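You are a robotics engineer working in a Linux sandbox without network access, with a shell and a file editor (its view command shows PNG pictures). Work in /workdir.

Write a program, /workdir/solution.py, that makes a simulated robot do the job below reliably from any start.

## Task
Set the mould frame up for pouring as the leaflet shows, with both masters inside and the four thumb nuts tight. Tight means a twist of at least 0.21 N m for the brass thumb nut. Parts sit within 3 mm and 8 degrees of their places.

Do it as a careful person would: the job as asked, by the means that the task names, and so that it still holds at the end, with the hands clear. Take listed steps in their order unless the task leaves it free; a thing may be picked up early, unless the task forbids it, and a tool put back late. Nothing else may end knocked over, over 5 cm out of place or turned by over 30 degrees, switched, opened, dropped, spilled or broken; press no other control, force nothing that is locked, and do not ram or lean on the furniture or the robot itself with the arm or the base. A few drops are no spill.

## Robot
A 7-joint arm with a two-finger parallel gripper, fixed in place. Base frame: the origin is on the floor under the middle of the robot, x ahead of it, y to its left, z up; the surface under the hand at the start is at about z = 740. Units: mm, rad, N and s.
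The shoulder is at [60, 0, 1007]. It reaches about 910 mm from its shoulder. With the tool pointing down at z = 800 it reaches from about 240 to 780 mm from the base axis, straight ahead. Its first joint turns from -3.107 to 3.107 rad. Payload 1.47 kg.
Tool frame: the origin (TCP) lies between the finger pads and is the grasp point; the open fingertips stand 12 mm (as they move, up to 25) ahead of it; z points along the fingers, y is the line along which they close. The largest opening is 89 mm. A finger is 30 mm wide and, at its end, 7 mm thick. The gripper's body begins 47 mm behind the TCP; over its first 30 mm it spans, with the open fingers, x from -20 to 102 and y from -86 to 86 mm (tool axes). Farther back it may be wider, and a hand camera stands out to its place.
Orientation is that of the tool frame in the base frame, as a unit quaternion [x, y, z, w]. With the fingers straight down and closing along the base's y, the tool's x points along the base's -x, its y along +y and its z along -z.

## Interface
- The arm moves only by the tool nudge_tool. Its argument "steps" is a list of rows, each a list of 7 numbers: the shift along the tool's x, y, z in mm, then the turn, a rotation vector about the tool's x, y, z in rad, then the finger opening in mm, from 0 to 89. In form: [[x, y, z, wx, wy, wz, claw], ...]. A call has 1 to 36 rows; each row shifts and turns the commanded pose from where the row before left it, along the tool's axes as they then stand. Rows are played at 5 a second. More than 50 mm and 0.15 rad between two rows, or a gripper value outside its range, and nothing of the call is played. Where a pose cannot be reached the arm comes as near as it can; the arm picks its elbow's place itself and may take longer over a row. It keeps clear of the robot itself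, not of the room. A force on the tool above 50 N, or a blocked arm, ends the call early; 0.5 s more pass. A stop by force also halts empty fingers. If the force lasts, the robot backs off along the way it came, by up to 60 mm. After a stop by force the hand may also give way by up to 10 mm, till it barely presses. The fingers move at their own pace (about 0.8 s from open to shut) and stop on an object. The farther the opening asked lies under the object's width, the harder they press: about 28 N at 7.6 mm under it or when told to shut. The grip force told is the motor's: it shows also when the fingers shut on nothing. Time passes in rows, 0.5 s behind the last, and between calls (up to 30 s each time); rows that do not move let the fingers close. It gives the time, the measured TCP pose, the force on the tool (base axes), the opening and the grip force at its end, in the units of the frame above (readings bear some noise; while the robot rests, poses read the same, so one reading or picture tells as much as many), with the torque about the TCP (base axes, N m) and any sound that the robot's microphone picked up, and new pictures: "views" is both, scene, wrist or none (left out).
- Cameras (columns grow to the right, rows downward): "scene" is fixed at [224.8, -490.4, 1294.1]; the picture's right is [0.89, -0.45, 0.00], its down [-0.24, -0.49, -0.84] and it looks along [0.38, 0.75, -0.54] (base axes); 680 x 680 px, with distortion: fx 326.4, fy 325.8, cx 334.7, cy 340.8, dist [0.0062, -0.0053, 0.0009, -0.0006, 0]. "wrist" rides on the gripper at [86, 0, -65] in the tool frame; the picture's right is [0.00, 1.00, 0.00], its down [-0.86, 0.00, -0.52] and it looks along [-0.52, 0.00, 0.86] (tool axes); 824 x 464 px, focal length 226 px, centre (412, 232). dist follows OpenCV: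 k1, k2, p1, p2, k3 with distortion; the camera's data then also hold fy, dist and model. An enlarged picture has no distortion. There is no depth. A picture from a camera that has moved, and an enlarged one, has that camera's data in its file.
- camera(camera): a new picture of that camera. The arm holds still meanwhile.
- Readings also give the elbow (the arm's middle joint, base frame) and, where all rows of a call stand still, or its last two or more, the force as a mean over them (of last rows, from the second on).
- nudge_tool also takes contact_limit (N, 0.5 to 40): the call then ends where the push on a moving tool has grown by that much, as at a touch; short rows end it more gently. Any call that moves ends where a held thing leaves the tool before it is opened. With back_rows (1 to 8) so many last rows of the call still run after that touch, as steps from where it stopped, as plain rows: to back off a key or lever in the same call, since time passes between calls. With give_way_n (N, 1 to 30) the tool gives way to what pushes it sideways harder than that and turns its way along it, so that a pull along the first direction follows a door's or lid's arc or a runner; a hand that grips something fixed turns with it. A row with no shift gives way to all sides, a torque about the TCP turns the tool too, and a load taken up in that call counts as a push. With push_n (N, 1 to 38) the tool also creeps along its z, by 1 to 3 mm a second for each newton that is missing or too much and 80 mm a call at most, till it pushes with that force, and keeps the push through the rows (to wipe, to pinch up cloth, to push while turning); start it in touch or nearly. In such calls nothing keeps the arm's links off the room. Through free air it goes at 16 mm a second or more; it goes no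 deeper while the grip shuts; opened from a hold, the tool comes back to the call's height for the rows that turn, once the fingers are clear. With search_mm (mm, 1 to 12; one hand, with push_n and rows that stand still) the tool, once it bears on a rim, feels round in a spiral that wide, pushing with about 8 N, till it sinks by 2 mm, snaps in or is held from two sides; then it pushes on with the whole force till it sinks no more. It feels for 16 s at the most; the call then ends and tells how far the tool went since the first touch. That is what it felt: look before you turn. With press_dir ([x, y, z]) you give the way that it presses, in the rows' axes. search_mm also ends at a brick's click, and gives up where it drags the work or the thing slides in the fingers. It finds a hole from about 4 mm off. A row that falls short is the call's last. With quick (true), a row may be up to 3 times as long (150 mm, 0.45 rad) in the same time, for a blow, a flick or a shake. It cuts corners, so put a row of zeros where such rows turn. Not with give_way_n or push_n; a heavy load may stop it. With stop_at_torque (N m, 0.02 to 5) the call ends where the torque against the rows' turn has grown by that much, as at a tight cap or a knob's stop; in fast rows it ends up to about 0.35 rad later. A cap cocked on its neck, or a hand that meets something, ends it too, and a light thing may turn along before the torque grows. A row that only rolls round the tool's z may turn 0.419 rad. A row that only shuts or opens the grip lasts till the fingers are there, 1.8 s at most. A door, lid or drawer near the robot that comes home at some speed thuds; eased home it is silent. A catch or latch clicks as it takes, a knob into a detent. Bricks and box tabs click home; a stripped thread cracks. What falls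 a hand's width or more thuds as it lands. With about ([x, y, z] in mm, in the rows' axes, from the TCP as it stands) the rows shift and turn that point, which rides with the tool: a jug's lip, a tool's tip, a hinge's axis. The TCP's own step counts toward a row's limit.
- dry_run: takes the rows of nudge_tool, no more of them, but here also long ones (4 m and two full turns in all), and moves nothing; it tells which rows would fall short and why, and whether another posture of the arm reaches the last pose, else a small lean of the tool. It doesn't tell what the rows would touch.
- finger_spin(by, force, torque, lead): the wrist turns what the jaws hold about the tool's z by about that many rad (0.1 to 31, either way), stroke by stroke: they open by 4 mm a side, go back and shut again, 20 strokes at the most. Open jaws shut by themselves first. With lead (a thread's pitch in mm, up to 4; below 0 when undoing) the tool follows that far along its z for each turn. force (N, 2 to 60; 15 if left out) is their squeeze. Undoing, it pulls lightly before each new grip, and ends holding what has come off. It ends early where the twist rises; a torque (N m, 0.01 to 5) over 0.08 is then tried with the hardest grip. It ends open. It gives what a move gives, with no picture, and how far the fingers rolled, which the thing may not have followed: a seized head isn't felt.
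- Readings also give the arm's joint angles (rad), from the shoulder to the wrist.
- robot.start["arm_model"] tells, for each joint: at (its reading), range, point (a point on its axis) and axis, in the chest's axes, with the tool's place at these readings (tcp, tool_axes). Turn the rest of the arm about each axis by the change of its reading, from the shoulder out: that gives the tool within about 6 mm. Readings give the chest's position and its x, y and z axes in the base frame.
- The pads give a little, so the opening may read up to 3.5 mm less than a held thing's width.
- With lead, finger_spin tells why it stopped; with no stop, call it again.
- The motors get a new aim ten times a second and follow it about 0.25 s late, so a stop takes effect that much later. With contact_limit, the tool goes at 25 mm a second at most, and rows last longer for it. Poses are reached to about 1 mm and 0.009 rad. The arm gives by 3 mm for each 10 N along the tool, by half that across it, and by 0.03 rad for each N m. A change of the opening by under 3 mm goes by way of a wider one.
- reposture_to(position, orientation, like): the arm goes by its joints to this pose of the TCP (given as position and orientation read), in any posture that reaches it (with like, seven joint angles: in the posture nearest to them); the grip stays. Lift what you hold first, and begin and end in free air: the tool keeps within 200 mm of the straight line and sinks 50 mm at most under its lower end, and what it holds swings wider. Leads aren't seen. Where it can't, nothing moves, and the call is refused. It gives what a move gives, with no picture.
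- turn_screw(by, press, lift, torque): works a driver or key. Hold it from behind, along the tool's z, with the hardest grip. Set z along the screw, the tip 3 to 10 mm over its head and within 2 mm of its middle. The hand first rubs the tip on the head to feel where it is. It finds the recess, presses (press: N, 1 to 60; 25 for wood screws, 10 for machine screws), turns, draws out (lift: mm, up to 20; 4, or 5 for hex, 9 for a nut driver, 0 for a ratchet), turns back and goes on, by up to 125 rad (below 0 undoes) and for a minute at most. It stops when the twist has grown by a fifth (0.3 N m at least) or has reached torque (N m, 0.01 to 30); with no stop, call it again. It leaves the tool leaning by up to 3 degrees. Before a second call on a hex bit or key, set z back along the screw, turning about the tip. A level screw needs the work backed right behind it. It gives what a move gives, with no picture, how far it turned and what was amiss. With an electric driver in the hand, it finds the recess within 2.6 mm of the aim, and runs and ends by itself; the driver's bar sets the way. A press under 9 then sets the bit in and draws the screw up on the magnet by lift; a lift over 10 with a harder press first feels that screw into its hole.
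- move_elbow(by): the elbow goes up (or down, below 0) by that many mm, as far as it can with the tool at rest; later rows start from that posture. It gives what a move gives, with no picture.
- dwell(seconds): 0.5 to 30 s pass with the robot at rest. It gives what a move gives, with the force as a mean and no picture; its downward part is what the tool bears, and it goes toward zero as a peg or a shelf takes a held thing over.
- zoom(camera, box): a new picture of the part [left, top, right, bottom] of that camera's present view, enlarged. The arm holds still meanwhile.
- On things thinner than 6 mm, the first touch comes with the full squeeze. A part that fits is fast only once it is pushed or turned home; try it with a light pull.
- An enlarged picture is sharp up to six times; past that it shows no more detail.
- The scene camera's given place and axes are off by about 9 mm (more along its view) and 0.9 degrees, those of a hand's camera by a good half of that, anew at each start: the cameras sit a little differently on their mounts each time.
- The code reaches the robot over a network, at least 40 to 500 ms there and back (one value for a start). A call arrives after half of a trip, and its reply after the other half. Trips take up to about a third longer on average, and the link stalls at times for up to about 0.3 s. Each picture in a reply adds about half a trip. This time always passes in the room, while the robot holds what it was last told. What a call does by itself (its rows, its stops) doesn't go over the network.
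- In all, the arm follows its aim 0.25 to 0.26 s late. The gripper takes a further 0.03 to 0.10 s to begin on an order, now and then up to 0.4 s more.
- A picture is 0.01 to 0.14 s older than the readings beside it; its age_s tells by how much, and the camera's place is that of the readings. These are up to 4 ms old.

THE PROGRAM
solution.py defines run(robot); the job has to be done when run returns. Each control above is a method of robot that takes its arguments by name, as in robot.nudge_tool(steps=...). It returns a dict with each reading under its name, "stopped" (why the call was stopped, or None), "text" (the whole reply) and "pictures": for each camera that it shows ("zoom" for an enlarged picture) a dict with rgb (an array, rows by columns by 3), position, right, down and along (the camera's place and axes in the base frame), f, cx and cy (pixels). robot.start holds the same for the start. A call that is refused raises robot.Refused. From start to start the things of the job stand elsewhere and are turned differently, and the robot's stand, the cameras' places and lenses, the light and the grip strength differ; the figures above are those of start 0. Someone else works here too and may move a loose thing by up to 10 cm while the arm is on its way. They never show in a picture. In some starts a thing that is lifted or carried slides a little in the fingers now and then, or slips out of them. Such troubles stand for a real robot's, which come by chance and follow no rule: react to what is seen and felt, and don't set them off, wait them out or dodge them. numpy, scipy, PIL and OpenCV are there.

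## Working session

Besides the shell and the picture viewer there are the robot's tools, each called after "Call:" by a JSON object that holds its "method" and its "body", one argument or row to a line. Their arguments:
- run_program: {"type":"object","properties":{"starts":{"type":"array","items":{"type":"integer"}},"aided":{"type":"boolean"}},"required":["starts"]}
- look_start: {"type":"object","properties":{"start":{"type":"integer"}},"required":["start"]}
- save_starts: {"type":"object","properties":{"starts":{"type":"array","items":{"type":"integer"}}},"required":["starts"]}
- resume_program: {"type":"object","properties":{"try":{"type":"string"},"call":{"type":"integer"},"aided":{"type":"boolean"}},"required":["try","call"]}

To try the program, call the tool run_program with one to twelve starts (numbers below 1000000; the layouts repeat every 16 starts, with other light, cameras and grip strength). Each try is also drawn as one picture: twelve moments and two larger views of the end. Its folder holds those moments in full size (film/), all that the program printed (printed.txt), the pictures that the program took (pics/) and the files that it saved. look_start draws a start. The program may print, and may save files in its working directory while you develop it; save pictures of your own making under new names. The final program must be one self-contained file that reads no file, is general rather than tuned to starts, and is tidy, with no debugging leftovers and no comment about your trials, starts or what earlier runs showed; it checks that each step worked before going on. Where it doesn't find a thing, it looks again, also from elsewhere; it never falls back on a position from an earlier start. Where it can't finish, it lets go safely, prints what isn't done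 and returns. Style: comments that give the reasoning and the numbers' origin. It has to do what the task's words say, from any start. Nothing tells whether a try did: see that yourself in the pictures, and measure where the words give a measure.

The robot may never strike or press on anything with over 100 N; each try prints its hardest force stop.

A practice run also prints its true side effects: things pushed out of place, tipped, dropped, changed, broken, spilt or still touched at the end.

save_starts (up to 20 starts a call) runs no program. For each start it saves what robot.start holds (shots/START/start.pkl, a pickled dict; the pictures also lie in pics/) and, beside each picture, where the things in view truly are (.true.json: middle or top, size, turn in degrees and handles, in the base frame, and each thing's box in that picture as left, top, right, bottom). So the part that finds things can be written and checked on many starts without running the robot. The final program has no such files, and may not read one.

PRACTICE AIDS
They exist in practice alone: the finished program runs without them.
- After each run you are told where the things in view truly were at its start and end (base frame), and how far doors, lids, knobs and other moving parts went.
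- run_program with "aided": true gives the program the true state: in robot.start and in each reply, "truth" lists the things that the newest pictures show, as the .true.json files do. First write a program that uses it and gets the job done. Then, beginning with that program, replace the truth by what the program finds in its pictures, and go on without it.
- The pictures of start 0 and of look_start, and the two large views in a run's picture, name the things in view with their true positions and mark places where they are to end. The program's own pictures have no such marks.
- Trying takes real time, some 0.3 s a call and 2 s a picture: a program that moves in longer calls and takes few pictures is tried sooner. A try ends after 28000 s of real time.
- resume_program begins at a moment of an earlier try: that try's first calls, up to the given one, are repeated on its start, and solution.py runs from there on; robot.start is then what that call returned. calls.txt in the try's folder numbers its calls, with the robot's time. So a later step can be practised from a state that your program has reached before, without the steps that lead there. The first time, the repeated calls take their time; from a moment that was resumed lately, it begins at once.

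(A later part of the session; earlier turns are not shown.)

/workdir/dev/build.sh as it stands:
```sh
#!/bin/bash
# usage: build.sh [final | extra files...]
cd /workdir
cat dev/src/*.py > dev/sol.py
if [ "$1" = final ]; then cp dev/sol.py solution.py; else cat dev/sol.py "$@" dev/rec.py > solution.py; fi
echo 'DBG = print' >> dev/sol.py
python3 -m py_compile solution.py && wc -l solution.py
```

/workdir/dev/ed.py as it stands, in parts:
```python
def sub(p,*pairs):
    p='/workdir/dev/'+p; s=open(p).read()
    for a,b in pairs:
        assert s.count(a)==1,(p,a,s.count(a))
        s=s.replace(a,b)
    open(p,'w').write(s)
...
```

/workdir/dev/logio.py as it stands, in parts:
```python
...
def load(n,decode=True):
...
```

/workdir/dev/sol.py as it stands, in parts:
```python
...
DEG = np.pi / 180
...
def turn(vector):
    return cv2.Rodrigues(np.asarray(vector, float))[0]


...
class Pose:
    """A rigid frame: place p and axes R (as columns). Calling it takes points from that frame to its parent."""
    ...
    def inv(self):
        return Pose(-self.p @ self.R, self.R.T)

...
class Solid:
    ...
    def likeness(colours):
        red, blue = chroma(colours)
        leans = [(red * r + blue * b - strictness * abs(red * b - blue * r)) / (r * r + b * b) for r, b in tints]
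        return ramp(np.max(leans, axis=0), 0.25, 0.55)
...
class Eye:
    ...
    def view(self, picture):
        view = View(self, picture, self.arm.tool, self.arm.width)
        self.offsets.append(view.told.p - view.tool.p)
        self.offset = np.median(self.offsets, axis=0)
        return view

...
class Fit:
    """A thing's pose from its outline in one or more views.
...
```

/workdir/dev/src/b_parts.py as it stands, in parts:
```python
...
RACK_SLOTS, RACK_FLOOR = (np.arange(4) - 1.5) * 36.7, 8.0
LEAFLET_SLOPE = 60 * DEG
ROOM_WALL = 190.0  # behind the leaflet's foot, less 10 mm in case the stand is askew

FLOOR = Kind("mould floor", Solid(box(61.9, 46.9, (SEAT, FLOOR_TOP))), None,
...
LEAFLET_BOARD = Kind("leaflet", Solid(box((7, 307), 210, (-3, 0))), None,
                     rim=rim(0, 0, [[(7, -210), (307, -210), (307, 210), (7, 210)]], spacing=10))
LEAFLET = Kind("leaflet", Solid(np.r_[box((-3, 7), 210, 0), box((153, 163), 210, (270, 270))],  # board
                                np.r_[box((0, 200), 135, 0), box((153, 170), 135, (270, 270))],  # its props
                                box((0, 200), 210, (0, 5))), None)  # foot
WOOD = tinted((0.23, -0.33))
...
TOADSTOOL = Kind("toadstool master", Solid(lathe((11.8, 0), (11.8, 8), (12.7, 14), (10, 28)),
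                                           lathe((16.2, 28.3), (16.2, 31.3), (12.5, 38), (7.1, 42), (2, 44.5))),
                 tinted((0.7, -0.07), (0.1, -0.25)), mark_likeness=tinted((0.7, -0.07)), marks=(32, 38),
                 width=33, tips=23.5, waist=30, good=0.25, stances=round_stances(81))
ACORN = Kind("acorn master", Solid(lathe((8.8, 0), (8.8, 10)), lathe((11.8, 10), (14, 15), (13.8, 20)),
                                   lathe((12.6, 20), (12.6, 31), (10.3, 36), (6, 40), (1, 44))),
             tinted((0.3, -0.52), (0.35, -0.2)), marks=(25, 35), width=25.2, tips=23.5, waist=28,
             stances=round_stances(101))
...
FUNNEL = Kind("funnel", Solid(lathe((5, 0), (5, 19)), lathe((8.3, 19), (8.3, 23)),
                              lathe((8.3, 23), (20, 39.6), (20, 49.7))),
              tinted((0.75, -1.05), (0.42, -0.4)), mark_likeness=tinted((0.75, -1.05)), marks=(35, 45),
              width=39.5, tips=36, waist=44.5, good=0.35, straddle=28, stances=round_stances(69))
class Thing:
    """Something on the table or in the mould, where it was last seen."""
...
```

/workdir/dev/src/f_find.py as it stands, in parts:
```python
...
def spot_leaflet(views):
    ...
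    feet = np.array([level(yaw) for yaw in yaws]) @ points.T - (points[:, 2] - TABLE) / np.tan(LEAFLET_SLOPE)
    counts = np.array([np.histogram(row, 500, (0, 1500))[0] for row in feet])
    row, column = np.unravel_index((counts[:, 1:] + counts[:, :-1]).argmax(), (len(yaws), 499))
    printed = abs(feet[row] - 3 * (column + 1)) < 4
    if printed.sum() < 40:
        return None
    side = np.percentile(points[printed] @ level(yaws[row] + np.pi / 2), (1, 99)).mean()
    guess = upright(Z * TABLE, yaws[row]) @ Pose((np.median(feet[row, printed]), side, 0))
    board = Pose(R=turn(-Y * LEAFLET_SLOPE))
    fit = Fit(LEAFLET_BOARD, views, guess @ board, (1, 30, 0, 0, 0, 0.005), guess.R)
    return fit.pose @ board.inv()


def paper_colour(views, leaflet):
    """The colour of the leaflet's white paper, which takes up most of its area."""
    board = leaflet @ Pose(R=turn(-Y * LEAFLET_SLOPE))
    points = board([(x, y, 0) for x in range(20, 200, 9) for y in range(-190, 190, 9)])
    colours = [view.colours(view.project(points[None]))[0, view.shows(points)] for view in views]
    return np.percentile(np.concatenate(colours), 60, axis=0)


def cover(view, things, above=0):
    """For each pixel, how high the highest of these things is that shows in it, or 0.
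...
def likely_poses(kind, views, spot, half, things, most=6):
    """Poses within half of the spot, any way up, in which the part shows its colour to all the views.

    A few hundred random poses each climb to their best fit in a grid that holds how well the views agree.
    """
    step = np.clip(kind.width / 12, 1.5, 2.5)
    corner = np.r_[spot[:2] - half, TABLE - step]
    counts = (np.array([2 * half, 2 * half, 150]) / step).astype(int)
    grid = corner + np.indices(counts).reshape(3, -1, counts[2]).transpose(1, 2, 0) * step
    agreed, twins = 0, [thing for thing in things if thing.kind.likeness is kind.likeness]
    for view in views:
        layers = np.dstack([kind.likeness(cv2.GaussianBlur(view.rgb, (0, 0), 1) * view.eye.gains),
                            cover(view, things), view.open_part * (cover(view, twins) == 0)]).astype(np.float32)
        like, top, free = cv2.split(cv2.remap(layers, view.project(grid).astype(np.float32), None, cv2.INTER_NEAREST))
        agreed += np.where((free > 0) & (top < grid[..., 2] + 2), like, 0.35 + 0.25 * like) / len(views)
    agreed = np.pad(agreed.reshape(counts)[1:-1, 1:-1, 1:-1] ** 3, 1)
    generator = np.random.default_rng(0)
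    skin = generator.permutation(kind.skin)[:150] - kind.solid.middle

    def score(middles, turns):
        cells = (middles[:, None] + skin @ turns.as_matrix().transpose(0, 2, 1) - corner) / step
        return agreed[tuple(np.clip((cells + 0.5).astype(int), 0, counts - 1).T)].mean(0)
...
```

```bash
cd /workdir/dev; export OMP_NUM_THREADS=1; ./build.sh >/dev/null; N=330 timeout 300 python3 o_exam.py 32_12:879 -raw; python3 - <<'E'
import pickle,numpy as np
e=pickle.load(open('/workdir/runs/032_start12/exam879.pkl','rb'))
print(e['spot'],[(n,p.round()) for n,p,R in e['things']])
E
grep -n -A40 'DROPPED funnel' ../runs/032_start12/out.txt | cut -c1-170 | head -70
```

```text
32_12 879 funnel None 0 s
[365.71929083 645.29617957 740.        ] [('LEAFLET', array([478., 438., 740.])), ('CRADLE', array([242., 532., 740.])), ('BLOCK', array([301., 654., 740.]))]
305: 834 DROPPED funnel from [347. 610. 886.] in mould frame [-126. -199.  145.]
306- 834 TROUBLE the arm was stopped on its way: harness: the held thing left the tool | harness: the held thing left the tool 31.0
307- 852 survey lacks ['funnel'] 5
308- 867 survey lacks ['funnel'] 5
309- 867      lead [381. 656. 740.] [1. 1. 1.] 124
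310- 867      lead [706. 303. 740.] [0.6 0.6 0.6 0.5] 415
311- 867      lead [681. 124. 740.] [0.5 0.4 0.6 0.6 0.8] 520
312- 867      lead [304. 660. 740.] [0.4 0.5 0.6 0.3] 139
313- 867      lead [366. 645. 764.] [1. 1. 1.] 112
314- 867      lead [375. 306. 800.] [0.  0.4 0.4 0.  0.8] 228
315- 867      lead [340. 607. 800.] [0. 1. 0. 0.] 76
316- 867      lead [323. 624. 800.] [0. 1. 0. 0.] 98
317- 867      lead [386. 295. 824.] [0.1 0.3 0.3 0.5 0.4] 240
318- 867      lead [308. 660. 824.] [0.7 0.  0. ] 137
319- 867      lead [394. 469. 824.] [0.  0.  0.5 0.  0.3] 72
320- 867      lead [326. 584. 824.] [0. 0. 1. 0.] 61
321- 879      likely [314. 658. 779.] 158 0.39
322- 879      likely [315. 657. 778.] 149 0.38
323- 879      likely [313. 655. 777.] 153 0.38
324- 879      likely [312. 657. 780.] 164 0.38
325- 879      likely [311. 654. 782.] 160 0.38
326- 879      likely [306. 671. 763.] 81 0.38
327- 879      fits (array([318., 661., 777.]), 52, np.float64(0.12)) (array([314., 657., 779.]), 64, np.float64(0.07)) (array([313., 660., 779.]), 39, np.float64(0.06))
328- 879      fits (array([318., 660., 777.]), 54, np.float64(0.13)) (array([314., 657., 779.]), 65, np.float64(0.07)) (array([314., 656., 777.]), 69, np.float64(0.07))
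329- 879      fits (array([318., 660., 777.]), 55, np.float64(0.11))
330- 879    examined funnel [366. 645. 740.] [317.7 660.4 777.2] 55 0.11 0.11 0.94
331- 891      likely [302. 532. 751.] 66 0.23
332- 891      likely [301. 531. 749.] 65 0.22
333- 891      likely [298. 533. 750.] 81 0.21
334- 891      likely [299. 532. 751.] 66 0.21
335- 891      likely [299. 533. 750.] 68 0.21
336- 891      likely [305. 532. 750.] 69 0.21
337- 891      fits (array([304., 534., 762.]), 67, np.float64(0.16)) (array([301., 533., 751.]), 72, np.float64(0.1)) (array([306., 534., 750.]), 74, np.float64(0.09))
338- 891      fits (array([304., 535., 762.]), 66, np.float64(0.16)) (array([301., 533., 750.]), 72, np.float64(0.09)) (array([303., 533., 753.]), 72, np.float64(0.09))
339- 891      fits (array([304., 535., 762.]), 65, np.float64(0.15))
340- 891    examined funnel [361. 534. 740.] [303.9 534.7 761.7] 65 0.15 0.21 1.0
341- 904      likely [308. 661. 778.] 164 0.42
342- 904      likely [307. 659. 779.] 169 0.42
343- 904      likely [302. 660. 780.] 167 0.41
344- 904      likely [308. 663. 778.] 160 0.41
345- 904      likely [304. 675. 761.] 80 0.41
```

View /tmp/m.png

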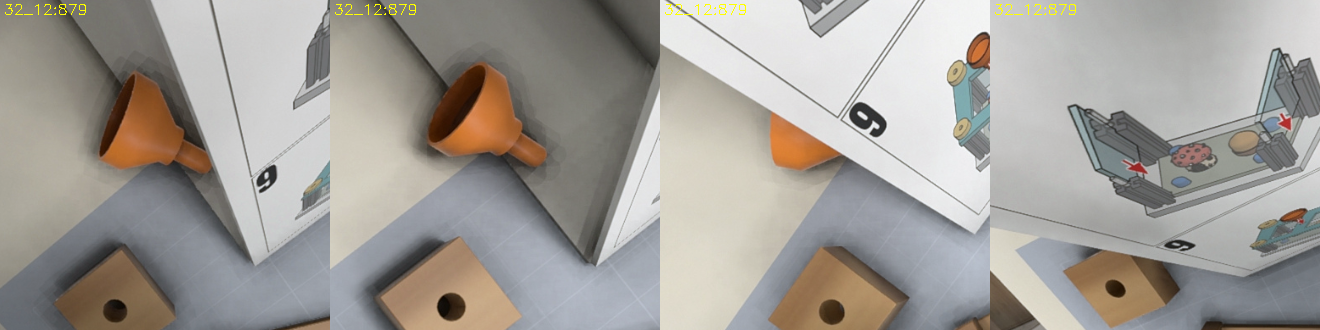

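```bash
cd /workdir/dev; export OMP_NUM_THREADS=1; python3 - <<'E'
from ed import *
sub('src/b_parts.py',("LEAFLET_SLOPE = 60 * DEG\n","LEAFLET_SLOPE = 60 * DEG\nBOARD = Pose(R=turn(-Y * LEAFLET_SLOPE))  # the leaflet's board on its stand\n"))
sub('src/f_find.py',
("""    board = Pose(R=turn(-Y * LEAFLET_SLOPE))
    fit = Fit(LEAFLET_BOARD, views, guess @ board, (1, 30, 0, 0, 0, 0.005), guess.R)
    return fit.pose @ board.inv()
""","""    return Fit(LEAFLET_BOARD, views, guess @ BOARD, (1, 30, 0, 0, 0, 0.005), guess.R).pose @ BOARD.inv()
"""),
("""    board = leaflet @ Pose(R=turn(-Y * LEAFLET_SLOPE))
    points = board([""","""    points = (leaflet @ BOARD)(["""),
("""    agreed, twins = 0, [thing for thing in things if thing.kind.likeness is kind.likeness]
""","""    agreed, alike = 0, (kind.likeness, WOOD) if kind in (ACORN, TOADSTOOL, FUNNEL) else (kind.likeness,)
    twins = [thing for thing in things if thing.kind.likeness in alike]
    things = [Thing(LEAFLET_BOARD, thing.pose @ BOARD) if thing.kind is LEAFLET else thing for thing in things]
"""))
E
./build.sh; N=200 timeout 500 python3 o_exam.py 32_12:879,904 | cut -c1-200; timeout 400 python3 o_plan.py 19_14 26_19 26_26 28_39
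```

```text
2214 solution.py
32_12 879 funnel None 4 s
32_12 904 funnel None 4 s
19_14  key t68 h10 gap3.6 w643 op28 n3 B0;  nut t45 h-20 gap25.0 w634 op42 n1 B0; nnel t28 h37 gap6.9 w638 op54 n1 B0; 6
26_19  nut t20 h-174 gap4.2 w594 op42 n3 B0; nnel t12 h141 gap12.3 w635 op54 n1 B0; 3
26_26  key t12 h-87 gap6.9 w637 op28 n3 B0; 3
28_39 post t28 h52 gap25.0 w623 op36 n1 B0;  nut t12 h52 gap4.7 w628 op42 n3 B0; 2
```

```bash
cd /workdir/dev; export OMP_NUM_THREADS=1; N=200 timeout 500 python3 o_exam.py 32_12:879 -v | cut -c1-200
```

```text
     likely [299. 653. 758.] 92 0.25
     likely [382. 653. 775.] 147 0.24
     likely [300. 653. 763.] 93 0.24
     likely [381. 657. 770.] 143 0.24
     likely [383. 655. 770.] 145 0.24
     likely [383. 662. 750.] 48 0.24
     fits (array([381., 656., 776.]), 146, np.float64(0.3)) (array([381., 655., 774.]), 147, np.float64(0.22)) (array([382., 658., 770.]), 144, np.float64(0.19))
     fits (array([381., 656., 777.]), 146, np.float64(0.31)) (array([381., 656., 776.]), 146, np.float64(0.29)) (array([382., 658., 770.]), 144, np.float64(0.2))
     fits (array([381., 656., 777.]), 146, np.float64(0.3))
   examined funnel [366. 645. 740.] [381.  655.7 776.6] 146 0.3 0.3 0.63
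32_12 879 funnel None 5 s
```

```bash
cd /workdir/dev; export OMP_NUM_THREADS=1; python3 - <<'E'
from ed import *
sub('src/f_find.py',
("""        layers = np.dstack([kind.likeness(cv2.GaussianBlur(view.rgb, (0, 0), 1) * view.eye.gains),
                            cover(view, things), view.open_part * (cover(view, twins) == 0)]).astype(np.float32)
""","""        like, free = kind.likeness(cv2.GaussianBlur(view.rgb, (0, 0), 1) * view.eye.gains), cover(view, twins) == 0
        layers = np.dstack([like * np.where(free, 1, 0.5), cover(view, things), view.open_part * free]).astype(np.float32)
"""))
E
./build.sh; N=200 timeout 500 python3 o_exam.py 32_12:879 -v | cut -c1-200; ls ../runs/032*/exam*.pkl | wc -l; for s in 1 2; do grep -h examined ../runs/032_start$s/out.txt | cut -c1-110; done > /tmp/old.txt; (N=100 O=/tmp/a.png timeout 500 python3 o_exam.py 32_1 > /tmp/n1.txt &  N=100 O=/tmp/b.png timeout 500 python3 o_exam.py 32_2 > /tmp/n2.txt; wait); cat /tmp/n1.txt /tmp/n2.txt | paste - /tmp/old.txt | sed 's/array//; s/examined//; s/  */ /g' | cut -c1-190
```

```text
2214 solution.py
     likely [383. 656. 771.] 145 0.24
     likely [381. 658. 770.] 142 0.24
     likely [384. 663. 752.] 57 0.24
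     likely [383. 654. 773.] 148 0.24
     likely [383. 661. 754.] 42 0.24
     likely [382. 663. 756.] 57 0.24
     fits (array([381., 656., 776.]), 145, np.float64(0.29)) (array([382., 657., 776.]), 150, np.float64(0.26)) (array([381., 655., 775.]), 146, np.float64(0.23))
     fits (array([381., 656., 776.]), 146, np.float64(0.3)) (array([381., 656., 776.]), 146, np.float64(0.3)) (array([381., 657., 777.]), 149, np.float64(0.28))
     fits (array([381., 657., 777.]), 148, np.float64(0.3))
   examined funnel [366. 645. 740.] [381.4 657.  776.8] 148 0.3 0.3 0.62
32_12 879 funnel None 4 s
70
32_1 145 blue key (([540.4, -36.7, 747.3]), 90, 0.91, 1.0) 5 s	 145 blue key [540. -32. 740.] [540.4 -36.6 747.3] 90 0.91 0.91 1.0
32_1 184 blue key (([230.4, 566.4, 747. ]), 90, 0.91, 1.0) 5 s	 184 blue key [246. 552. 740.] [230.4 566.4 747. ] 90 0.89 0.89 1.0
32_1 277 blue key (([655.6, 139.9, 751.3]), 0, 1.0, 1.0) 5 s	 277 blue key [713. 155. 740.] [655.6 140. 751.3] 0 0.99 0.99 1.0
32_1 361 acorn master (([366.1, 358. , 773.3]), 133, 0.89, 0.93) 7 s	 361 acorn master [367. 358. 740.] [366.1 358. 773.3] 133 0.77 0.89 0.93
32_1 486 toadstool master (([308.3, 258.1, 755.4]), 81, 0.73, 1.0) 6 s	 486 toadstool master [308. 257. 740.] [308.3 258.1 755.3] 81 0.73 0.73 1.0
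32_1 618 corner post None 4 s	 618 corner post [291. 367. 740.] [306.6 358.2 782.8] 90 0.08 0.12 0.77
32_1 630 corner post (([188. , 362.4, 791.7]), 0, 0.75, 0.89) 3 s	 630 corner post [185. 357. 740.] [188. 362.4 791.7] 0 0.77 0.77 0.89
32_1 697 corner post (([ 90.6, 397.9, 770. ]), 180, 0.88, 1.0) 3 s	 697 corner post [ 90. 398. 740.] [ 90.6 397.9 770. ] 180 0.87 0.87 1.0
32_1 833 short wall (([443.7, 144.9, 754.8]), 65, 0.9, 1.0) 5 s	 833 short wall [446. 144. 740.] [443.7 144.8 754.8] 65 0.9 0.9 1.0
32_1 877 thumb nut (([461.1, 58.4, 747.7]), 0, 0.76, 1.0) 4 s	 877 thumb nut [461. 58. 740.] [461.1 58.3 747.7] 0 0.76 0.76 1.0
32_2 161 blue key (([ 428.1, -127.9, 771.6]), 90, 0.86, 1.0) 6 s	 161 blue key [ 428. -127. 740.] [ 428.1 -128. 771.7] 90 0.88 0.88 1.0
32_2 283 blue key (([ 396.9, -197.8, 746.7]), 90, 0.86, 1.0) 6 s	 283 blue key [ 401. -199. 740.] [ 396.9 -197.8 746.7] 90 0.86 0.86 1.0
32_2 461 toadstool master None 7 s	 461 toadstool master [449. -48. 740.] [443.2 -92.8 785.1] 159 0.12 0.27 0.89
32_2 514 toadstool master None 7 s	 514 toadstool master [449. -48. 740.] [449.7 -91. 786.7] 170 0.14 0.27 0.92
32_2 603 corner post (([ 316.7, -180.1, 749.9]), 90, 0.78, 1.0) 4 s	 603 corner post [ 302. -199. 740.] [ 316.1 -179.7 750.2] 90 0.78 0.78 1.0
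32_2 772 short wall (([ 456.6, -205.2, 772.5]), 27, 0.79, 0.85) 5 s	 772 short wall [ 461. -197. 740.] [ 456.6 -205.1 772.4] 27 0.79 0.79 0.84
32_2 789 short wall (([ 456.7, -205.1, 772.5]), 27, 0.75, 0.87) 5 s	 789 short wall [ 457. -205. 740.] [ 456.7 -205.1 772.4] 27 0.76 0.76 0.87
32_2 808 short wall (([ 456.6, -205. , 772.2]), 27, 0.75, 0.87) 4 s	 808 short wall [ 457. -205. 740.] [ 456.6 -205. 772.2] 27 0.75 0.75 0.88
32_2 845 short wall (([ 456.7, -205. , 772.2]), 27, 0.75, 0.87) 4 s	 845 short wall [ 457. -205. 740.] [ 456.7 -205. 772.2] 27 0.75 0.75 0.87
32_2 863 short wall (([ 456.6, -205. , 772.1]), 27, 0.78, 0.87) 4 s	 863 short wall [ 457. -205. 740.] [ 456.6 -205. 772.1] 27 0.78 0.78 0.87
```

```bash
cd /workdir; python3 - <<'E'
import re
s=open('dev/t_drop.py').read()
s=re.sub(r"_ODDS = \{.*\}","_ODDS = {'blue key': .05, 'acorn master': .1, 'toadstool master': .1, 'corner post': .12, 'short wall': .55, 'long wall': .55, 'top plate': .7, 'thumb nut': .8, 'funnel': .8}",s)
open('dev/t_drop.py','w').write(s)
E
dev/build.sh dev/t_drop.py
```

```text
2251 solution.py
```

Call:
{"method": "run_program", "body": {
  "starts": [1,4,9,12,2,7],
  "aided": true
}}

```text
start 1: the program ran to its end; ended at 1962 s after 1080 calls; force stops 0; side effects: frame funnel on the floor; picture: runs/033_start1/film.png
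truly, at the start (base frame, mm): mould frame base middle [380.0, 338.0, 788.0], turned -51.0 degrees; toadstool master middle [320.0, 206.0, 762.0], turned -157.0 degrees; acorn master middle [404.0, 99.0, 762.0], turned -170.0 degrees; blue register key middle [533.0, 96.0, 751.0], turned -42.0 degrees; blue register key middle [539.0, 0.0, 751.0], turned 60.0 degrees; blue register key middle [377.0, 158.0, 751.0], turned -4.0 degrees; blue register key middle [712.0, 155.0, 751.0], turned 43.0 degrees; slotted corner post middle [138.0, 525.0, 770.0], turned 142.0 degrees; slotted corner post middle [124.0, 350.0, 770.0], turned -167.0 degrees; slotted corner post middle [90.0, 398.0, 770.0], turned 46.0 degrees; slotted corner post middle [229.0, 294.0, 770.0], turned -65.0 degrees; short acrylic wall middle [466.0, 162.0, 778.0], turned -51.0 degrees; short acrylic wall middle [495.0, 185.0, 778.0], turned -51.0 degrees; long acrylic wall middle [523.0, 209.0, 778.0], turned -51.0 degrees; long acrylic wall middle [552.0, 232.0, 778.0], turned -51.0 degrees; teal top plate middle [201.0, 431.0, 758.0], turned -43.0 degrees
truly, at the end (base frame, mm): mould frame base middle [380.0, 338.0, 788.0], turned -51.0 degrees; toadstool master middle [366.0, 355.0, 779.0], turned -47.0 degrees; acorn master middle [395.0, 320.0, 779.0], turned -151.0 degrees; blue register key middle [382.0, 288.0, 768.0], turned 89.0 degrees; blue register key middle [378.0, 388.0, 768.0], turned 159.0 degrees; blue register key middle [331.0, 350.0, 768.0], turned -36.0 degrees; blue register key middle [429.0, 325.0, 768.0], turned -28.0 degrees; slotted corner post middle [460.0, 318.0, 787.0], turned 123.0 degrees; slotted corner post middle [378.0, 420.0, 787.0], turned -138.0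 degrees; slotted corner post middle [382.0, 256.0, 787.0], turned 38.0 degrees; slotted corner post middle [300.0, 357.0, 787.0], turned -142.0 degrees; short acrylic wall middle [339.0, 388.0, 787.0], turned 39.0 degrees; short acrylic wall middle [406.0, 207.0, 752.0], turned 56.0 degrees; long acrylic wall middle [341.0, 307.0, 787.0], turned 129.0 degrees; teal top plate middle [381.0, 337.0, 821.0], turned -51.0 degrees; brass thumb nut middle [616.0, 143.0, 747.0], turned 166.0 degrees
Stopped: no funnel is to be seen.
 11 troubles

start 4: the program ran to its end; ended at 1223 s after 788 calls; force stops 0; side effects: none; picture: runs/033_start4/film.png
truly, at the start (base frame, mm): mould frame base middle [458.0, -43.0, 788.0], turned -88.0 degrees; toadstool master middle [287.0, -54.0, 762.0], turned 148.0 degrees; acorn master middle [325.0, 4.0, 762.0], turned 116.0 degrees; blue register key middle [335.0, -92.0, 751.0], turned 57.0 degrees; blue register key middle [310.0, -177.0, 751.0], turned 55.0 degrees; blue register key middle [526.0, -329.0, 751.0], turned 37.0 degrees; blue register key middle [389.0, -368.0, 751.0], turned -74.0 degrees; slotted corner post middle [294.0, 172.0, 770.0], turned -118.0 degrees; slotted corner post middle [321.0, 101.0, 770.0], turned 74.0 degrees; slotted corner post middle [467.0, 288.0, 770.0], turned 168.0 degrees; slotted corner post middle [327.0, 54.0, 770.0], turned 72.0 degrees; short acrylic wall middle [368.0, -240.0, 778.0], turned -97.0 degrees; short acrylic wall middle [405.0, -245.0, 778.0], turned -97.0 degrees; long acrylic wall middle [441.0, -249.0, 778.0], turned -97.0 degrees; long acrylic wall middle [478.0, -254.0, 778.0], turned -97.0 degrees; teal top plate middle [464.0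, 168.0, 758.0], turned -85.0 degrees
truly, at the end (base frame, mm): mould frame base middle [460.0, -39.0, 788.0], turned -89.0 degrees; toadstool master middle [461.0, -7.0, 777.0], turned 33.0 degrees; acorn master middle [460.0, -63.0, 779.0], turned 46.0 degrees; blue register key middle [431.0, -79.0, 768.0], turned 42.0 degrees; slotted corner post middle [412.0, -106.0, 787.0], turned -177.0 degrees; slotted corner post middle [509.0, 27.0, 787.0], turned -180.0 degrees; slotted corner post middle [512.0, -103.0, 787.0], turned 2.0 degrees; slotted corner post middle [408.0, 24.0, 787.0], turned 3.0 degrees; short acrylic wall middle [459.0, 26.0, 787.0], turned 1.0 degrees; short acrylic wall middle [462.0, -104.0, 787.0], turned 1.0 degrees; long acrylic wall middle [410.0, -41.0, 787.0], turned -89.0 degrees; long acrylic wall middle [511.0, -38.0, 787.0], turned -88.0 degrees; teal top plate middle [460.0, -39.0, 821.0], turned -89.0 degrees; orange pouring cone middle [641.0, 240.0, 765.0], turned -38.0 degrees; brass thumb nut middle [512.0, -103.0, 832.0], turned -77.0 degrees; brass thumb nut middle [508.0, 27.0, 836.0], turned 36.0 degrees
Stopped: the arm was stopped on its way: stopped in row 1: the held thing left the tool; the commanded pose is now the measured one.
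 8 troubles

start 9: the program ran to its end; ended at 1036 s after 726 calls; force stops 0; side effects: none; picture: runs/033_start9/film.png
truly, at the start (base frame, mm): mould frame base middle [382.0, 281.0, 788.0], turned -36.0 degrees; toadstool master middle [396.0, 80.0, 762.0], turned 82.0 degrees; acorn master middle [568.0, 50.0, 762.0], turned -42.0 degrees; blue register key middle [277.0, 209.0, 751.0], turned -138.0 degrees; blue register key middle [511.0, -20.0, 751.0], turned -92.0 degrees; blue register key middle [298.0, 147.0, 751.0], turned -66.0 degrees; blue register key middle [431.0, 45.0, 751.0], turned -172.0 degrees; slotted corner post middle [107.0, 391.0, 770.0], turned 21.0 degrees; slotted corner post middle [117.0, 474.0, 770.0], turned -143.0 degrees; slotted corner post middle [141.0, 363.0, 770.0], turned -29.0 degrees; slotted corner post middle [346.0, 633.0, 770.0], turned 103.0 degrees; short acrylic wall middle [498.0, 128.0, 778.0], turned -45.0 degrees; short acrylic wall middle [524.0, 154.0, 778.0], turned -45.0 degrees; long acrylic wall middle [550.0, 180.0, 778.0], turned -45.0 degrees; long acrylic wall middle [576.0, 206.0, 778.0], turned -45.0 degrees; teal top plate middle [241.0, 425.0, 758.0], turned -36.0 degrees
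truly, at the end (base frame, mm): mould frame base middle [382.0, 281.0, 788.0], turned -36.0 degrees; toadstool master middle [363.0, 293.0, 779.0], turned 46.0 degrees; acorn master middle [401.0, 266.0, 779.0], turned 22.0 degrees; blue register key middle [367.0, 329.0, 768.0], turned -94.0 degrees; blue register key middle [432.0, 281.0, 768.0], turned -47.0 degrees; blue register key middle [332.0, 281.0, 768.0], turned -92.0 degrees; blue register key middle [397.0, 233.0, 768.0], turned -49.0 degrees; slotted corner post middle [359.0, 359.0, 787.0], turned 144.0 degrees; slotted corner post middle [404.0, 203.0, 787.0], turned -126.0 degrees; slotted corner post middle [299.0, 279.0, 787.0], turned -127.0 degrees; slotted corner post middle [463.0, 283.0, 787.0], turned 54.0 degrees; short acrylic wall middle [580.0, 114.0, 755.0], turned 135.0 degrees; short acrylic wall middle [531.0, 185.0, 785.0], turned -44.0 degrees; long acrylic wall middle [558.0, 187.0, 778.0], turned -45.0 degrees; long acrylic wall middle [594.0, 203.0, 778.0], turned -45.0 degrees; teal top plate middle [241.0, 425.0, 758.0], turned -36.0 degrees
Stopped: no short wall is to be seen.
 8 troubles

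start 12: the program ran to its end; ended at 1412 s after 837 calls; force stops 0; side effects: none; picture: runs/033_start12/film.png
truly, at the start (base frame, mm): mould frame base middle [396.0, 378.0, 788.0], turned -136.0 degrees; toadstool master middle [311.0, 269.0, 762.0], turned 160.0 degrees; acorn master middle [359.0, 230.0, 762.0], turned -46.0 degrees; blue register key middle [506.0, 46.0, 751.0], turned 152.0 degrees; blue register key middle [470.0, 106.0, 751.0], turned -36.0 degrees; blue register key middle [634.0, 133.0, 751.0], turned 30.0 degrees; blue register key middle [428.0, 133.0, 751.0], turned -57.0 degrees; slotted corner post middle [246.0, 346.0, 770.0], turned 47.0 degrees; slotted corner post middle [236.0, 280.0, 770.0], turned -124.0 degrees; slotted corner post middle [137.0, 425.0, 770.0], turned -101.0 degrees; slotted corner post middle [397.0, 188.0, 770.0], turned 9.0 degrees; short acrylic wall middle [483.0, 189.0, 778.0], turned -33.0 degrees; short acrylic wall middle [503.0, 220.0, 778.0], turned -33.0 degrees; long acrylic wall middle [523.0, 251.0, 778.0], turned -33.0 degrees; long acrylic wall middle [544.0, 282.0, 778.0], turned -33.0 degrees; teal top plate middle [242.0, 532.0, 758.0], turned -69.0 degrees
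truly, at the end (base frame, mm): mould frame base middle [396.0, 379.0, 788.0], turned -136.0 degrees; toadstool master middle [412.0, 394.0, 779.0], turned 164.0 degrees; acorn master middle [379.0, 362.0, 779.0], turned -32.0 degrees; blue register key middle [347.0, 372.0, 768.0], turned 126.0 degrees; blue register key middle [445.0, 384.0, 768.0], turned -63.0 degrees; blue register key middle [388.0, 329.0, 768.0], turned 111.0 degrees; blue register key middle [403.0, 428.0, 768.0], turned -64.0 degrees; slotted corner post middle [314.0, 369.0, 787.0], turned 42.0 degrees; slotted corner post middle [408.0, 460.0, 787.0], turned -44.0 degrees; slotted corner post middle [384.0, 297.0, 787.0], turned -134.0 degrees; slotted corner post middle [478.0, 388.0, 787.0], turned 133.0 degrees; short acrylic wall middle [443.0, 424.0, 787.0], turned 134.0 degrees; short acrylic wall middle [349.0, 333.0, 787.0], turned 134.0 degrees; long acrylic wall middle [361.0, 415.0, 787.0], turned 44.0 degrees; long acrylic wall middle [431.0, 343.0, 787.0], turned 44.0 degrees; teal top plate middle [396.0, 379.0, 821.0], turned 44.0 degrees
5 troubles

start 2: the program ran to its end; ended at 2042 s after 1191 calls; force stops 0; side effects: none; picture: runs/033_start2/film.png
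truly, at the start (base frame, mm): mould frame base middle [448.0, -69.0, 788.0], turned -92.0 degrees; toadstool master middle [299.0, -168.0, 762.0], turned 58.0 degrees; acorn master middle [324.0, -9.0, 762.0], turned 31.0 degrees; blue register key middle [346.0, -95.0, 751.0], turned 174.0 degrees; blue register key middle [423.0, -200.0, 751.0], turned -178.0 degrees; blue register key middle [308.0, -109.0, 751.0], turned 99.0 degrees; blue register key middle [547.0, -435.0, 751.0], turned -128.0 degrees; slotted corner post middle [525.0, 238.0, 770.0], turned -177.0 degrees; slotted corner post middle [300.0, -69.0, 770.0], turned -120.0 degrees; slotted corner post middle [291.0, -242.0, 770.0], turned -126.0 degrees; slotted corner post middle [300.0, 267.0, 770.0], turned 91.0 degrees; short acrylic wall middle [402.0, -284.0, 778.0], turned -85.0 degrees; short acrylic wall middle [438.0, -280.0, 778.0], turned -85.0 degrees; long acrylic wall middle [475.0, -277.0, 778.0], turned -85.0 degrees; long acrylic wall middle [512.0, -273.0, 778.0], turned -85.0 degrees; teal top plate middle [399.0, 134.0, 758.0], turned -95.0 degrees
truly, at the end (base frame, mm): mould frame base middle [447.0, -69.0, 788.0], turned -91.0 degrees; toadstool master middle [447.0, -46.0, 779.0], turned -146.0 degrees; acorn master middle [447.0, -93.0, 779.0], turned -10.0 degrees; slotted corner post middle [496.0, -135.0, 787.0], turned 89.0 degrees; slotted corner post middle [398.0, -3.0, 787.0], turned 180.0 degrees; slotted corner post middle [498.0, -5.0, 787.0], turned 2.0 degrees; slotted corner post middle [396.0, -133.0, 787.0], turned 88.0 degrees; short acrylic wall middle [449.0, -4.0, 787.0], turned -1.0 degrees; short acrylic wall middle [446.0, -134.0,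 787.0], turned -1.0 degrees; long acrylic wall middle [397.0, -68.0, 787.0], turned -91.0 degrees; long acrylic wall middle [497.0, -71.0, 787.0], turned -91.0 degrees; teal top plate middle [448.0, -70.0, 821.0], turned -91.0 degrees; orange pouring cone middle [649.0, 198.0, 765.0], turned 45.0 degrees; brass thumb nut middle [537.0, -228.0, 747.0], turned 135.0 degrees; brass thumb nut middle [357.0, -400.0, 754.0], turned 171.0 degrees; brass thumb nut middle [398.0, -3.0, 832.0], turned 127.0 degrees
Stopped: the fingers did not close on the thumb nut.
 10 troubles

start 7: the program ran to its end; ended at 1919 s after 1139 calls; force stops 0; side effects: none; picture: runs/033_start7/film.png
truly, at the start (base frame, mm): mould frame base middle [329.0, 408.0, 788.0], turned -47.0 degrees; toadstool master middle [502.0, 199.0, 762.0], turned -106.0 degrees; acorn master middle [53.0, 594.0, 762.0], turned -144.0 degrees; blue register key middle [522.0, 143.0, 751.0], turned -82.0 degrees; blue register key middle [639.0, 347.0, 751.0], turned 162.0 degrees; blue register key middle [417.0, 152.0, 751.0], turned -102.0 degrees; blue register key middle [302.0, 266.0, 751.0], turned -22.0 degrees; slotted corner post middle [166.0, 380.0, 770.0], turned 38.0 degrees; slotted corner post middle [208.0, 792.0, 770.0], turned 13.0 degrees; slotted corner post middle [338.0, 213.0, 770.0], turned 10.0 degrees; slotted corner post middle [21.0, 523.0, 770.0], turned 52.0 degrees; short acrylic wall middle [427.0, 267.0, 778.0], turned -45.0 degrees; short acrylic wall middle [453.0, 293.0, 778.0], turned -45.0 degrees; long acrylic wall middle [479.0, 319.0, 778.0], turned -45.0 degrees; long acrylic wall middle [505.0, 345.0, 778.0], turned -45.0 degrees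; teal top plate middle [186.0, 553.0, 758.0], turned -49.0 degrees
truly, at the end (base frame, mm): mould frame base middle [328.0, 406.0, 788.0], turned -46.0 degrees; blue register key middle [378.0, 399.0, 768.0], turned -151.0 degrees; slotted corner post middle [319.0, 488.0, 787.0], turned -44.0 degrees; slotted corner post middle [410.0, 395.0, 787.0], turned -138.0 degrees; slotted corner post middle [247.0, 418.0, 787.0], turned 43.0 degrees; slotted corner post middle [338.0, 324.0, 787.0], turned 48.0 degrees; short acrylic wall middle [284.0, 453.0, 787.0], turned 44.0 degrees; short acrylic wall middle [373.0, 360.0, 787.0], turned 44.0 degrees; long acrylic wall middle [292.0, 371.0, 787.0], turned 134.0 degrees; long acrylic wall middle [531.0, 369.0, 752.0], turned 137.0 degrees; teal top plate middle [329.0, 407.0, 821.0], turned -46.0 degrees; orange pouring cone middle [151.0, 694.0, 753.0], turned -120.0 degrees; brass thumb nut middle [247.0, 418.0, 832.0], turned 71.0 degrees; brass thumb nut middle [692.0, 325.0, 747.0], turned 177.0 degrees; brass thumb nut middle [410.0, 395.0, 832.0], turned 14.0 degrees; brass thumb nut middle [662.0, 407.0, 747.0], turned -72.0 degrees
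Stopped: the hand touched something on its way down to the funnel.
 11 troubles
```

```bash
cd /workdir; cp -r dev/src dev/src_r33; for s in 1 4 9 12 2 7; do echo "== $s"; grep -E 'DROPPED|GAVE UP|TROUBLE|examined|DRAGS|ROOM|set down' runs/033_start$s/out.txt | grep -v 'harness' | sed 's/  */ /g; s/in mould frame/mf/' | cut -c1-125; done
```

```text
== 1
 81 examined blue key [378. 158. 740.] [377.7 157.8 751.5] 180 0.0 0.0 1.0
 81 TROUBLE the blue key is not where it was | 28.3
 111 examined blue key [349. 229. 740.] [349.9 229.5 751.7] 0 0.98 0.98 1.0
 360 DROPPED corner post from [138. 525. 891.] mf [-298. -69. 150.]
 390 examined corner post [136. 524. 740.] [137.1 524.5 770. ] 180 0.89 0.89 1.0
 432 DROPPED short wall from [339. 388. 862.] mf [-65. -0. 121.]
 436 TROUBLE the short wall does not sit in its place | 10.7
 481 examined short wall [348. 398. 740.] [334.4 388.4 834.5] 163 0.85 0.85 0.92
 514 DROPPED short wall from [434. 269. 891.] mf [ 88. -2. 150.]
 561 examined short wall [440. 265. 740.] [439.4 256.8 755.8] 75 0.91 0.91 0.96
 564 DRAGS short wall [-85. -85. 0.] -35 [-0. -0.6 -0.8] 0 True
 578 examined short wall [366. 163. 740.] [426.5 225.6 788.7] 82 0.27 0.29 0.91
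 578 TROUBLE the short wall is not where it was | 1.2
 624 examined short wall [429. 241. 740.] [422.4 238.9 755.2] 75 0.88 0.88 0.92
 627 DRAGS short wall [-55. -95. 0.] 0 [ 0.3 0.2 -0.4] 0 True
 641 examined short wall [367. 144. 740.] [414.4 199.1 769.5] 33 0.4 0.4 0.95
 641 TROUBLE the short wall is not where it was | 1.5
 641 GAVE UP short wall the short wall is not where it was
 706 DROPPED top plate from [235. 409. 869.] mf [-147. -67. 129.]
 736 examined top plate [198. 431. 740.] [197.6 431.9 758. ] 180 0.88 0.88 0.9
 802 DROPPED thumb nut from [607. 22. 807.] mf [387. -25. 66.]
 833 examined thumb nut [609. 19. 740.] [608.2 19.6 747.4] 0 0.8 0.8 1.0
 877 DROPPED funnel from [ 57. 486. 846.] mf [-320. -158. 105.]
 924 examined funnel [269. 625. 740.] [260.8 618.9 779.7] 80 0.16 0.19 1.0
 948 examined funnel [ 55. 487. 740.] [ 54.8 486.6 764.8] 180 0.0 0.0 1.0
 960 examined funnel [461. 328. 740.] [399. 314. 808.2] 170 0.12 0.15 0.75
 972 examined funnel [395. 322. 740.] [391.8 320.1 809.9] 160 0.12 0.14 0.52
 972 TROUBLE no funnel is to be seen | 89.0
1030 examined funnel [269. 625. 740.] [263. 619.4 772.9] 180 0.07 0.22 0.27
1042 examined funnel [ 55. 487. 740.] [ 54.8 486.6 764.8] 180 0.0 0.0 1.0
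1067 examined funnel [458. 331. 740.] [401.3 319.4 796.8] 173 0.11 0.11 0.65
1079 examined funnel [397. 320. 740.] [392.2 313.2 798.3] 180 0.14 0.14 0.59
1079 TROUBLE no funnel is to be seen | 89.0
1079 GAVE UP funnel no funnel is to be seen
== 4
 260 DROPPED corner post from [506. 24. 871.] mf [-65. 50. 130.]
 333 DROPPED short wall from [ 368. -240. 891.] mf [194. -96. 150.]
 382 examined short wall [ 360. -255. 740.] [ 364.9 -238. 778.4] 173 0.72 0.72 0.76
 526 DROPPED top plate from [459. -43. 852.] mf [ 1. 1. 111.]
 543 DROPPED thumb nut from [406. 21. 868.] mf [-65. -50. 127.]
 592 examined thumb nut [397. -30. 740.] [398. -28.6 827.5] 0 0.6 0.6 1.0
 611 TROUBLE the thumb nut has not gone on its rod | 28.1
 625 TROUBLE the thumb nut has not gone on its rod | 28.1
 625 GAVE UP thumb nut the thumb nut has not gone on its rod
 636 DROPPED thumb nut from [ 463. -420. 827.] mf [377. -5. 87.]
 668 examined thumb nut [ 464. -420. 740.] [ 464.4 -419.1 747.6] 0 0.8 0.8 1.0
 713 DROPPED thumb nut from [506. 23. 893.] mf [-65. 50. 152.]
 761 examined thumb nut [508. 24. 740.] [506.2 23.2 836.7] 2 0.68 0.68 1.0
 779 examined thumb nut [506. 23. 740.] [506.2 23.7 836.4] 3 0.68 0.68 1.0
 786 TROUBLE the arm fell short of a pose | 28.1
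 787 TROUBLE the arm was stopped on its way: stopped in row 1: the held thing left the tool; the commanded pose is now the me
 787 GAVE UP thumb nut the arm was stopped on its way: stopped in row 1: the held thing left the tool; the commanded pose is 
== 9
 159 examined blue key [511. -20. 740.] [511.3 -19.9 751.5] 180 0.0 0.0 1.0
 159 TROUBLE the blue key is not where it was | 27.8
 188 examined blue key [554. -94. 740.] [553.8 -92.4 751.3] 0 1.0 1.0 1.0
 281 DROPPED corner post from [300. 279. 870.] mf [-65. -50. 130.]
 300 DROPPED corner post from [296. 368. 891.] mf [-120. 19. 150.]
 330 examined corner post [328. 359. 740.] [326.5 359.8 770.1] 118 0.9 0.9 0.94
 333 DRAGS corner post [4. 4. 0.] 0 [ 0.6 -0.2 -1.2] 0 False
 347 examined corner post [330. 363. 740.] [322. 354.7 767.4] 107 0.85 0.85 0.94
 366 set down 180 [586.4 59.7 772.1] [-0.9 0.2 -0.5] 68 True [-0.4 1.3 0.3 1. 0.6 1.8 -2.4]
 455 DROPPED short wall from [419. 217. 891.] mf [ 69. -29. 150.]
 502 examined short wall [547. 115. 740.] [544.7 116.8 774.9] 154 0.85 0.85 0.6
 513 TROUBLE the hand has no room to fit the short wall | 4.9
 513 TROUBLE the hand has no room to fit the short wall | 4.9
 513 GAVE UP short wall the hand has no room to fit the short wall
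 527 DROPPED short wall from [522. 165. 891.] mf [182. -10. 150.]
 575 examined short wall [517. 190. 740.] [543.4 151.9 784.3] 19 0.23 0.23 0.87
 587 examined short wall [591. 108. 740.] [567.9 120.3 751.7] 90 0.19 0.19 0.67
 599 examined short wall [553. 204. 740.] [551.7 143.4 781.9] 145 0.19 0.19 0.85
 612 examined short wall [590. 243. 740.] [594.2 202.6 777. ] 7 0.83 0.83 0.67
 615 DRAGS short wall [ 78. -45. 0.] 0 [0.2 0.3 0. ] 17 True
 630 examined short wall [672. 158. 740.] [598.5 94.7 769.6] 29 0.25 0.25 0.85
 630 TROUBLE the short wall is not where it was | 2.5
 677 examined short wall [591. 108. 740.] [567.8 123.3 779.6] 162 0.18 0.18 0.87
 689 examined short wall [533. 173. 740.] [562.2 129.2 753.9] 90 0.23 0.23 0.64
 701 examined short wall [669. 155. 740.] [598.6 113.3 778.9] 90 0.06 0.06 0.83
 713 examined short wall [633. 185. 740.] [589. 112.9 764.2] 36 0.07 0.07 0.93
 725 examined short wall [555. 197. 740.] [558.3 142.4 781.7] 145 0.15 0.15 0.84
 725 TROUBLE no short wall is to be seen | 88.4
 725 GAVE UP short wall no short wall is to be seen
== 12
 300 DROPPED corner post from [315. 369. 871.] mf [ 65. -50. 130.]
 345 DROPPED short wall from [483. 188. 891.] mf [ 70. 197. 150.]
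 391 examined short wall [498. 166. 740.] [481.6 186.8 777.9] 173 0.86 0.86 0.71
 458 DROPPED long wall from [523. 251. 821.] mf [ -2. 180. 80.]
 507 examined long wall [515. 255. 740.] [523. 251. 777.8] 180 0.92 0.92 0.8
 551 DROPPED long wall from [431. 343. 862.] mf [ 0. 50. 121.]
 570 DROPPED top plate from [240. 532. 847.] mf [ 5. -219. 106.]
 600 examined top plate [242. 533. 740.] [241.7 532.9 757.7] 0 0.96 0.96 1.0
 636 DROPPED thumb nut from [535. 81. 787.] mf [108. 310. 46.]
 668 examined thumb nut [535. 81. 740.] [534.8 81.9 747.3] 0 0.72 0.72 1.0
 742 DROPPED funnel from [362. 688. 866.] mf [-191. -246. 125.]
 789 examined funnel [356. 703. 740.] [362.7 692.9 753. ] 69 0.83 0.83 1.0
 810 set down 69 [555.9 90.5 753.6] [-0. -0.9 -0. ] 11 True [ 0.3 0.4 -0.1 2.2 -0.2 0.4 1. ]
== 2
 214 DROPPED toadstool master from [449. -47. 883.] mf [-22. 0. 143.]
 260 examined toadstool master [465. -32. 740.] [457.4 -39.3 777.5] 66 0.73 0.73 0.98
 278 set down 0 [ 335. -419.6 761.8] [-0.6 0.5 -0.5] 45 True [ 0.9 -1. -2.1 1.9 -0.2 0.9 -1.8]
 301 examined toadstool master [ 335. -420. 740.] [ 300.9 -382.6 762.3] 1 0.72 0.72 1.0
 366 DROPPED corner post from [ 291. -240. 891.] mf [ 175. -152. 151.]
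 419 examined corner post [ 332. -193. 740.] [ 316.4 -212. 750.7] 89 0.77 0.77 1.0
 439 set down 0 [518.4 160.6 771. ] [0.7 1.4 0.9] 28 True [ 0. 0.4 0.6 2. -0.9 1. -0.8]
 559 DROPPED short wall from [ 446. -147. 890.] mf [ 78. -0. 150.]
 608 examined short wall [ 440. -178. 740.] [ 441.8 -180.2 751.2] 74 0.91 0.91 0.75
 617 TROUBLE the short wall has left the fingers | stopped in row 3: the held thing left th 50.0
 671 examined short wall [ 452. -187. 740.] [ 443.1 -183.5 750.9] 107 0.83 0.83 0.91
 674 DRAGS short wall [-130. 0. 0.] 0 [-0.2 1.1 -1. ] 0 False
 689 examined short wall [ 313. -183. 740.] [ 353.1 -186.8 742.9] 90 0.74 0.74 1.0
 708 set down 90 [ 316.5 -439.7 742.6] [1. 0.2 0.1] 22 True [-0.4 0.8 -0.7 1.8 0.5 1.2 -0.3]
 742 set down 90 [ 399.8 -285.4 793. ] [-1.6 -1.2 1. ] 28 False [-0.7 0.4 0.2 1.9 -0.4 1.3 -0.4]
 780 set down 0 [ 399.7 -284.2 779.8] [-0.7 1.3 1.5] 28 False [-0.8 0.1 0.2 2.6 -1.2 0.4 2. ]
 931 DROPPED thumb nut from [ 487. -164. 868.] mf [ 94. 41. 127.]
 963 examined thumb nut [ 481. -187. 740.] [ 484.9 -186.1 742.3] 0 0.79 0.79 1.0
 984 TROUBLE the thumb nut has not gone on its rod | 28.2
 995 TROUBLE the thumb nut has not gone on its rod | 28.2
 995 GAVE UP thumb nut the thumb nut has not gone on its rod
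1008 DROPPED thumb nut from [ 524. -218. 868.] mf [147. 80. 128.]
1062 examined thumb nut [ 495. -134. 740.] [ 495.7 -134.3 831.8] 180 0.83 0.83 0.7
1079 examined thumb nut [ 496. -134. 740.] [ 495.9 -134.2 831.8] 180 0.78 0.78 0.71
1098 set down 90 [ 356.8 -400.5 753.6] [ 1.1 -0.3 -0.1] 22 True [-0.8 0.3 -0. 2.3 -0.9 0.3 1.7]
1117 examined thumb nut [ 357. -401. 740.] [ 356.8 -400.6 753. ] 90 0.52 0.52 1.0
1117 TROUBLE the thumb nut is not where it was | 41.0
1168 examined thumb nut [ 356. -403. 740.] [ 356.7 -400.7 753.3] 90 0.51 0.51 1.0
1180 examined thumb nut [ 536. -227. 740.] [ 536.1 -227.4 746.8] 180 0.82 0.82 0.77
1189 TROUBLE the fingers did not close on the thumb nut | 41.2
1189 GAVE UP thumb nut the fingers did not close on the thumb nut
== 7
 126 examined blue key [416. 152. 740.] [416. 151.8 751.5] 180 0.0 0.0 1.0
 126 TROUBLE the blue key is not where it was | 27.7
 157 examined blue key [390. 245. 740.] [390.4 245.9 751.8] 0 0.98 0.98 1.0
 175 examined blue key [390. 246. 740.] [390.7 245.8 751.5] 0 0.99 0.99 1.0
 423 set down 0 [498.9 186.1 769.3] [ 1.5 1.1 -0.7] 28 True [ 0.3 0.2 0.1 2.4 1.1 0.4 -1.8]
 469 DROPPED short wall from [284. 455. 862.] mf [-65. 0. 121.]
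 477 TROUBLE the arm was stopped on its way: stopped in row 2: the held thing left the tool; the commanded pose is now the me
 506 DROPPED short wall from [452. 295. 821.] mf [167. 12. 80.]
 553 examined short wall [444. 298. 740.] [452.4 293.9 778.2] 0 0.79 0.79 0.74
 632 DROPPED long wall from [423. 401. 891.] mf [ 69. 64. 150.]
 691 examined long wall [519. 392. 740.] [521.4 387.7 758.2] 124 0.92 0.92 0.54
 694 DRAGS long wall [108. -63. 0.] 16 [0.1 0.1 0.4] 0 True
 708 examined long wall [623. 316. 740.] [538.5 357.7 770.3] 90 0.16 0.16 0.91
 708 TROUBLE the long wall is not where it was | 0.8
 773 examined long wall [526. 369. 740.] [544. 373. 778.1] 147 0.11 0.15 0.72
 785 examined long wall [635. 338. 740.] [554.8 350.9 791.2] 91 0.2 0.2 0.78
 798 examined long wall [693. -16. 740.] [744. -52.5 742.3] 90 0.06 0.06 1.0
 810 examined long wall [473. 356. 740.] [528.7 364.9 761.2] 90 0.22 0.22 0.73
 810 TROUBLE no long wall is to be seen | 88.7
 810 GAVE UP long wall no long wall is to be seen
 855 DROPPED thumb nut from [248. 421. 850.] mf [-66. -51. 110.]
 902 examined thumb nut [250. 420. 740.] [247.9 421.2 838.6] 0 0.6 0.6 1.0
 941 TROUBLE the thumb nut has left the fingers | 21.6
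 974 examined thumb nut [605. 271. 740.] [605. 272. 747.4] 0 0.81 0.81 1.0
1014 DROPPED funnel from [147. 705. 886.] mf [-341. 76. 145.]
1061 examined funnel [149. 686. 740.] [150.7 694.4 752.7] 68 0.86 0.86 1.0
1073 TROUBLE the hand touched something on its way down to the funnel | stopped in row 8: the arm was blocked (f 52.7
1125 examined funnel [149. 686. 740.] [150.6 694.4 753.2] 69 0.87 0.87 1.0
1137 TROUBLE the hand touched something on its way down to the funnel | stopped in row 5: the arm was blocked (f 52.8
1137 GAVE UP funnel the hand touched something on its way down to the funnel
```

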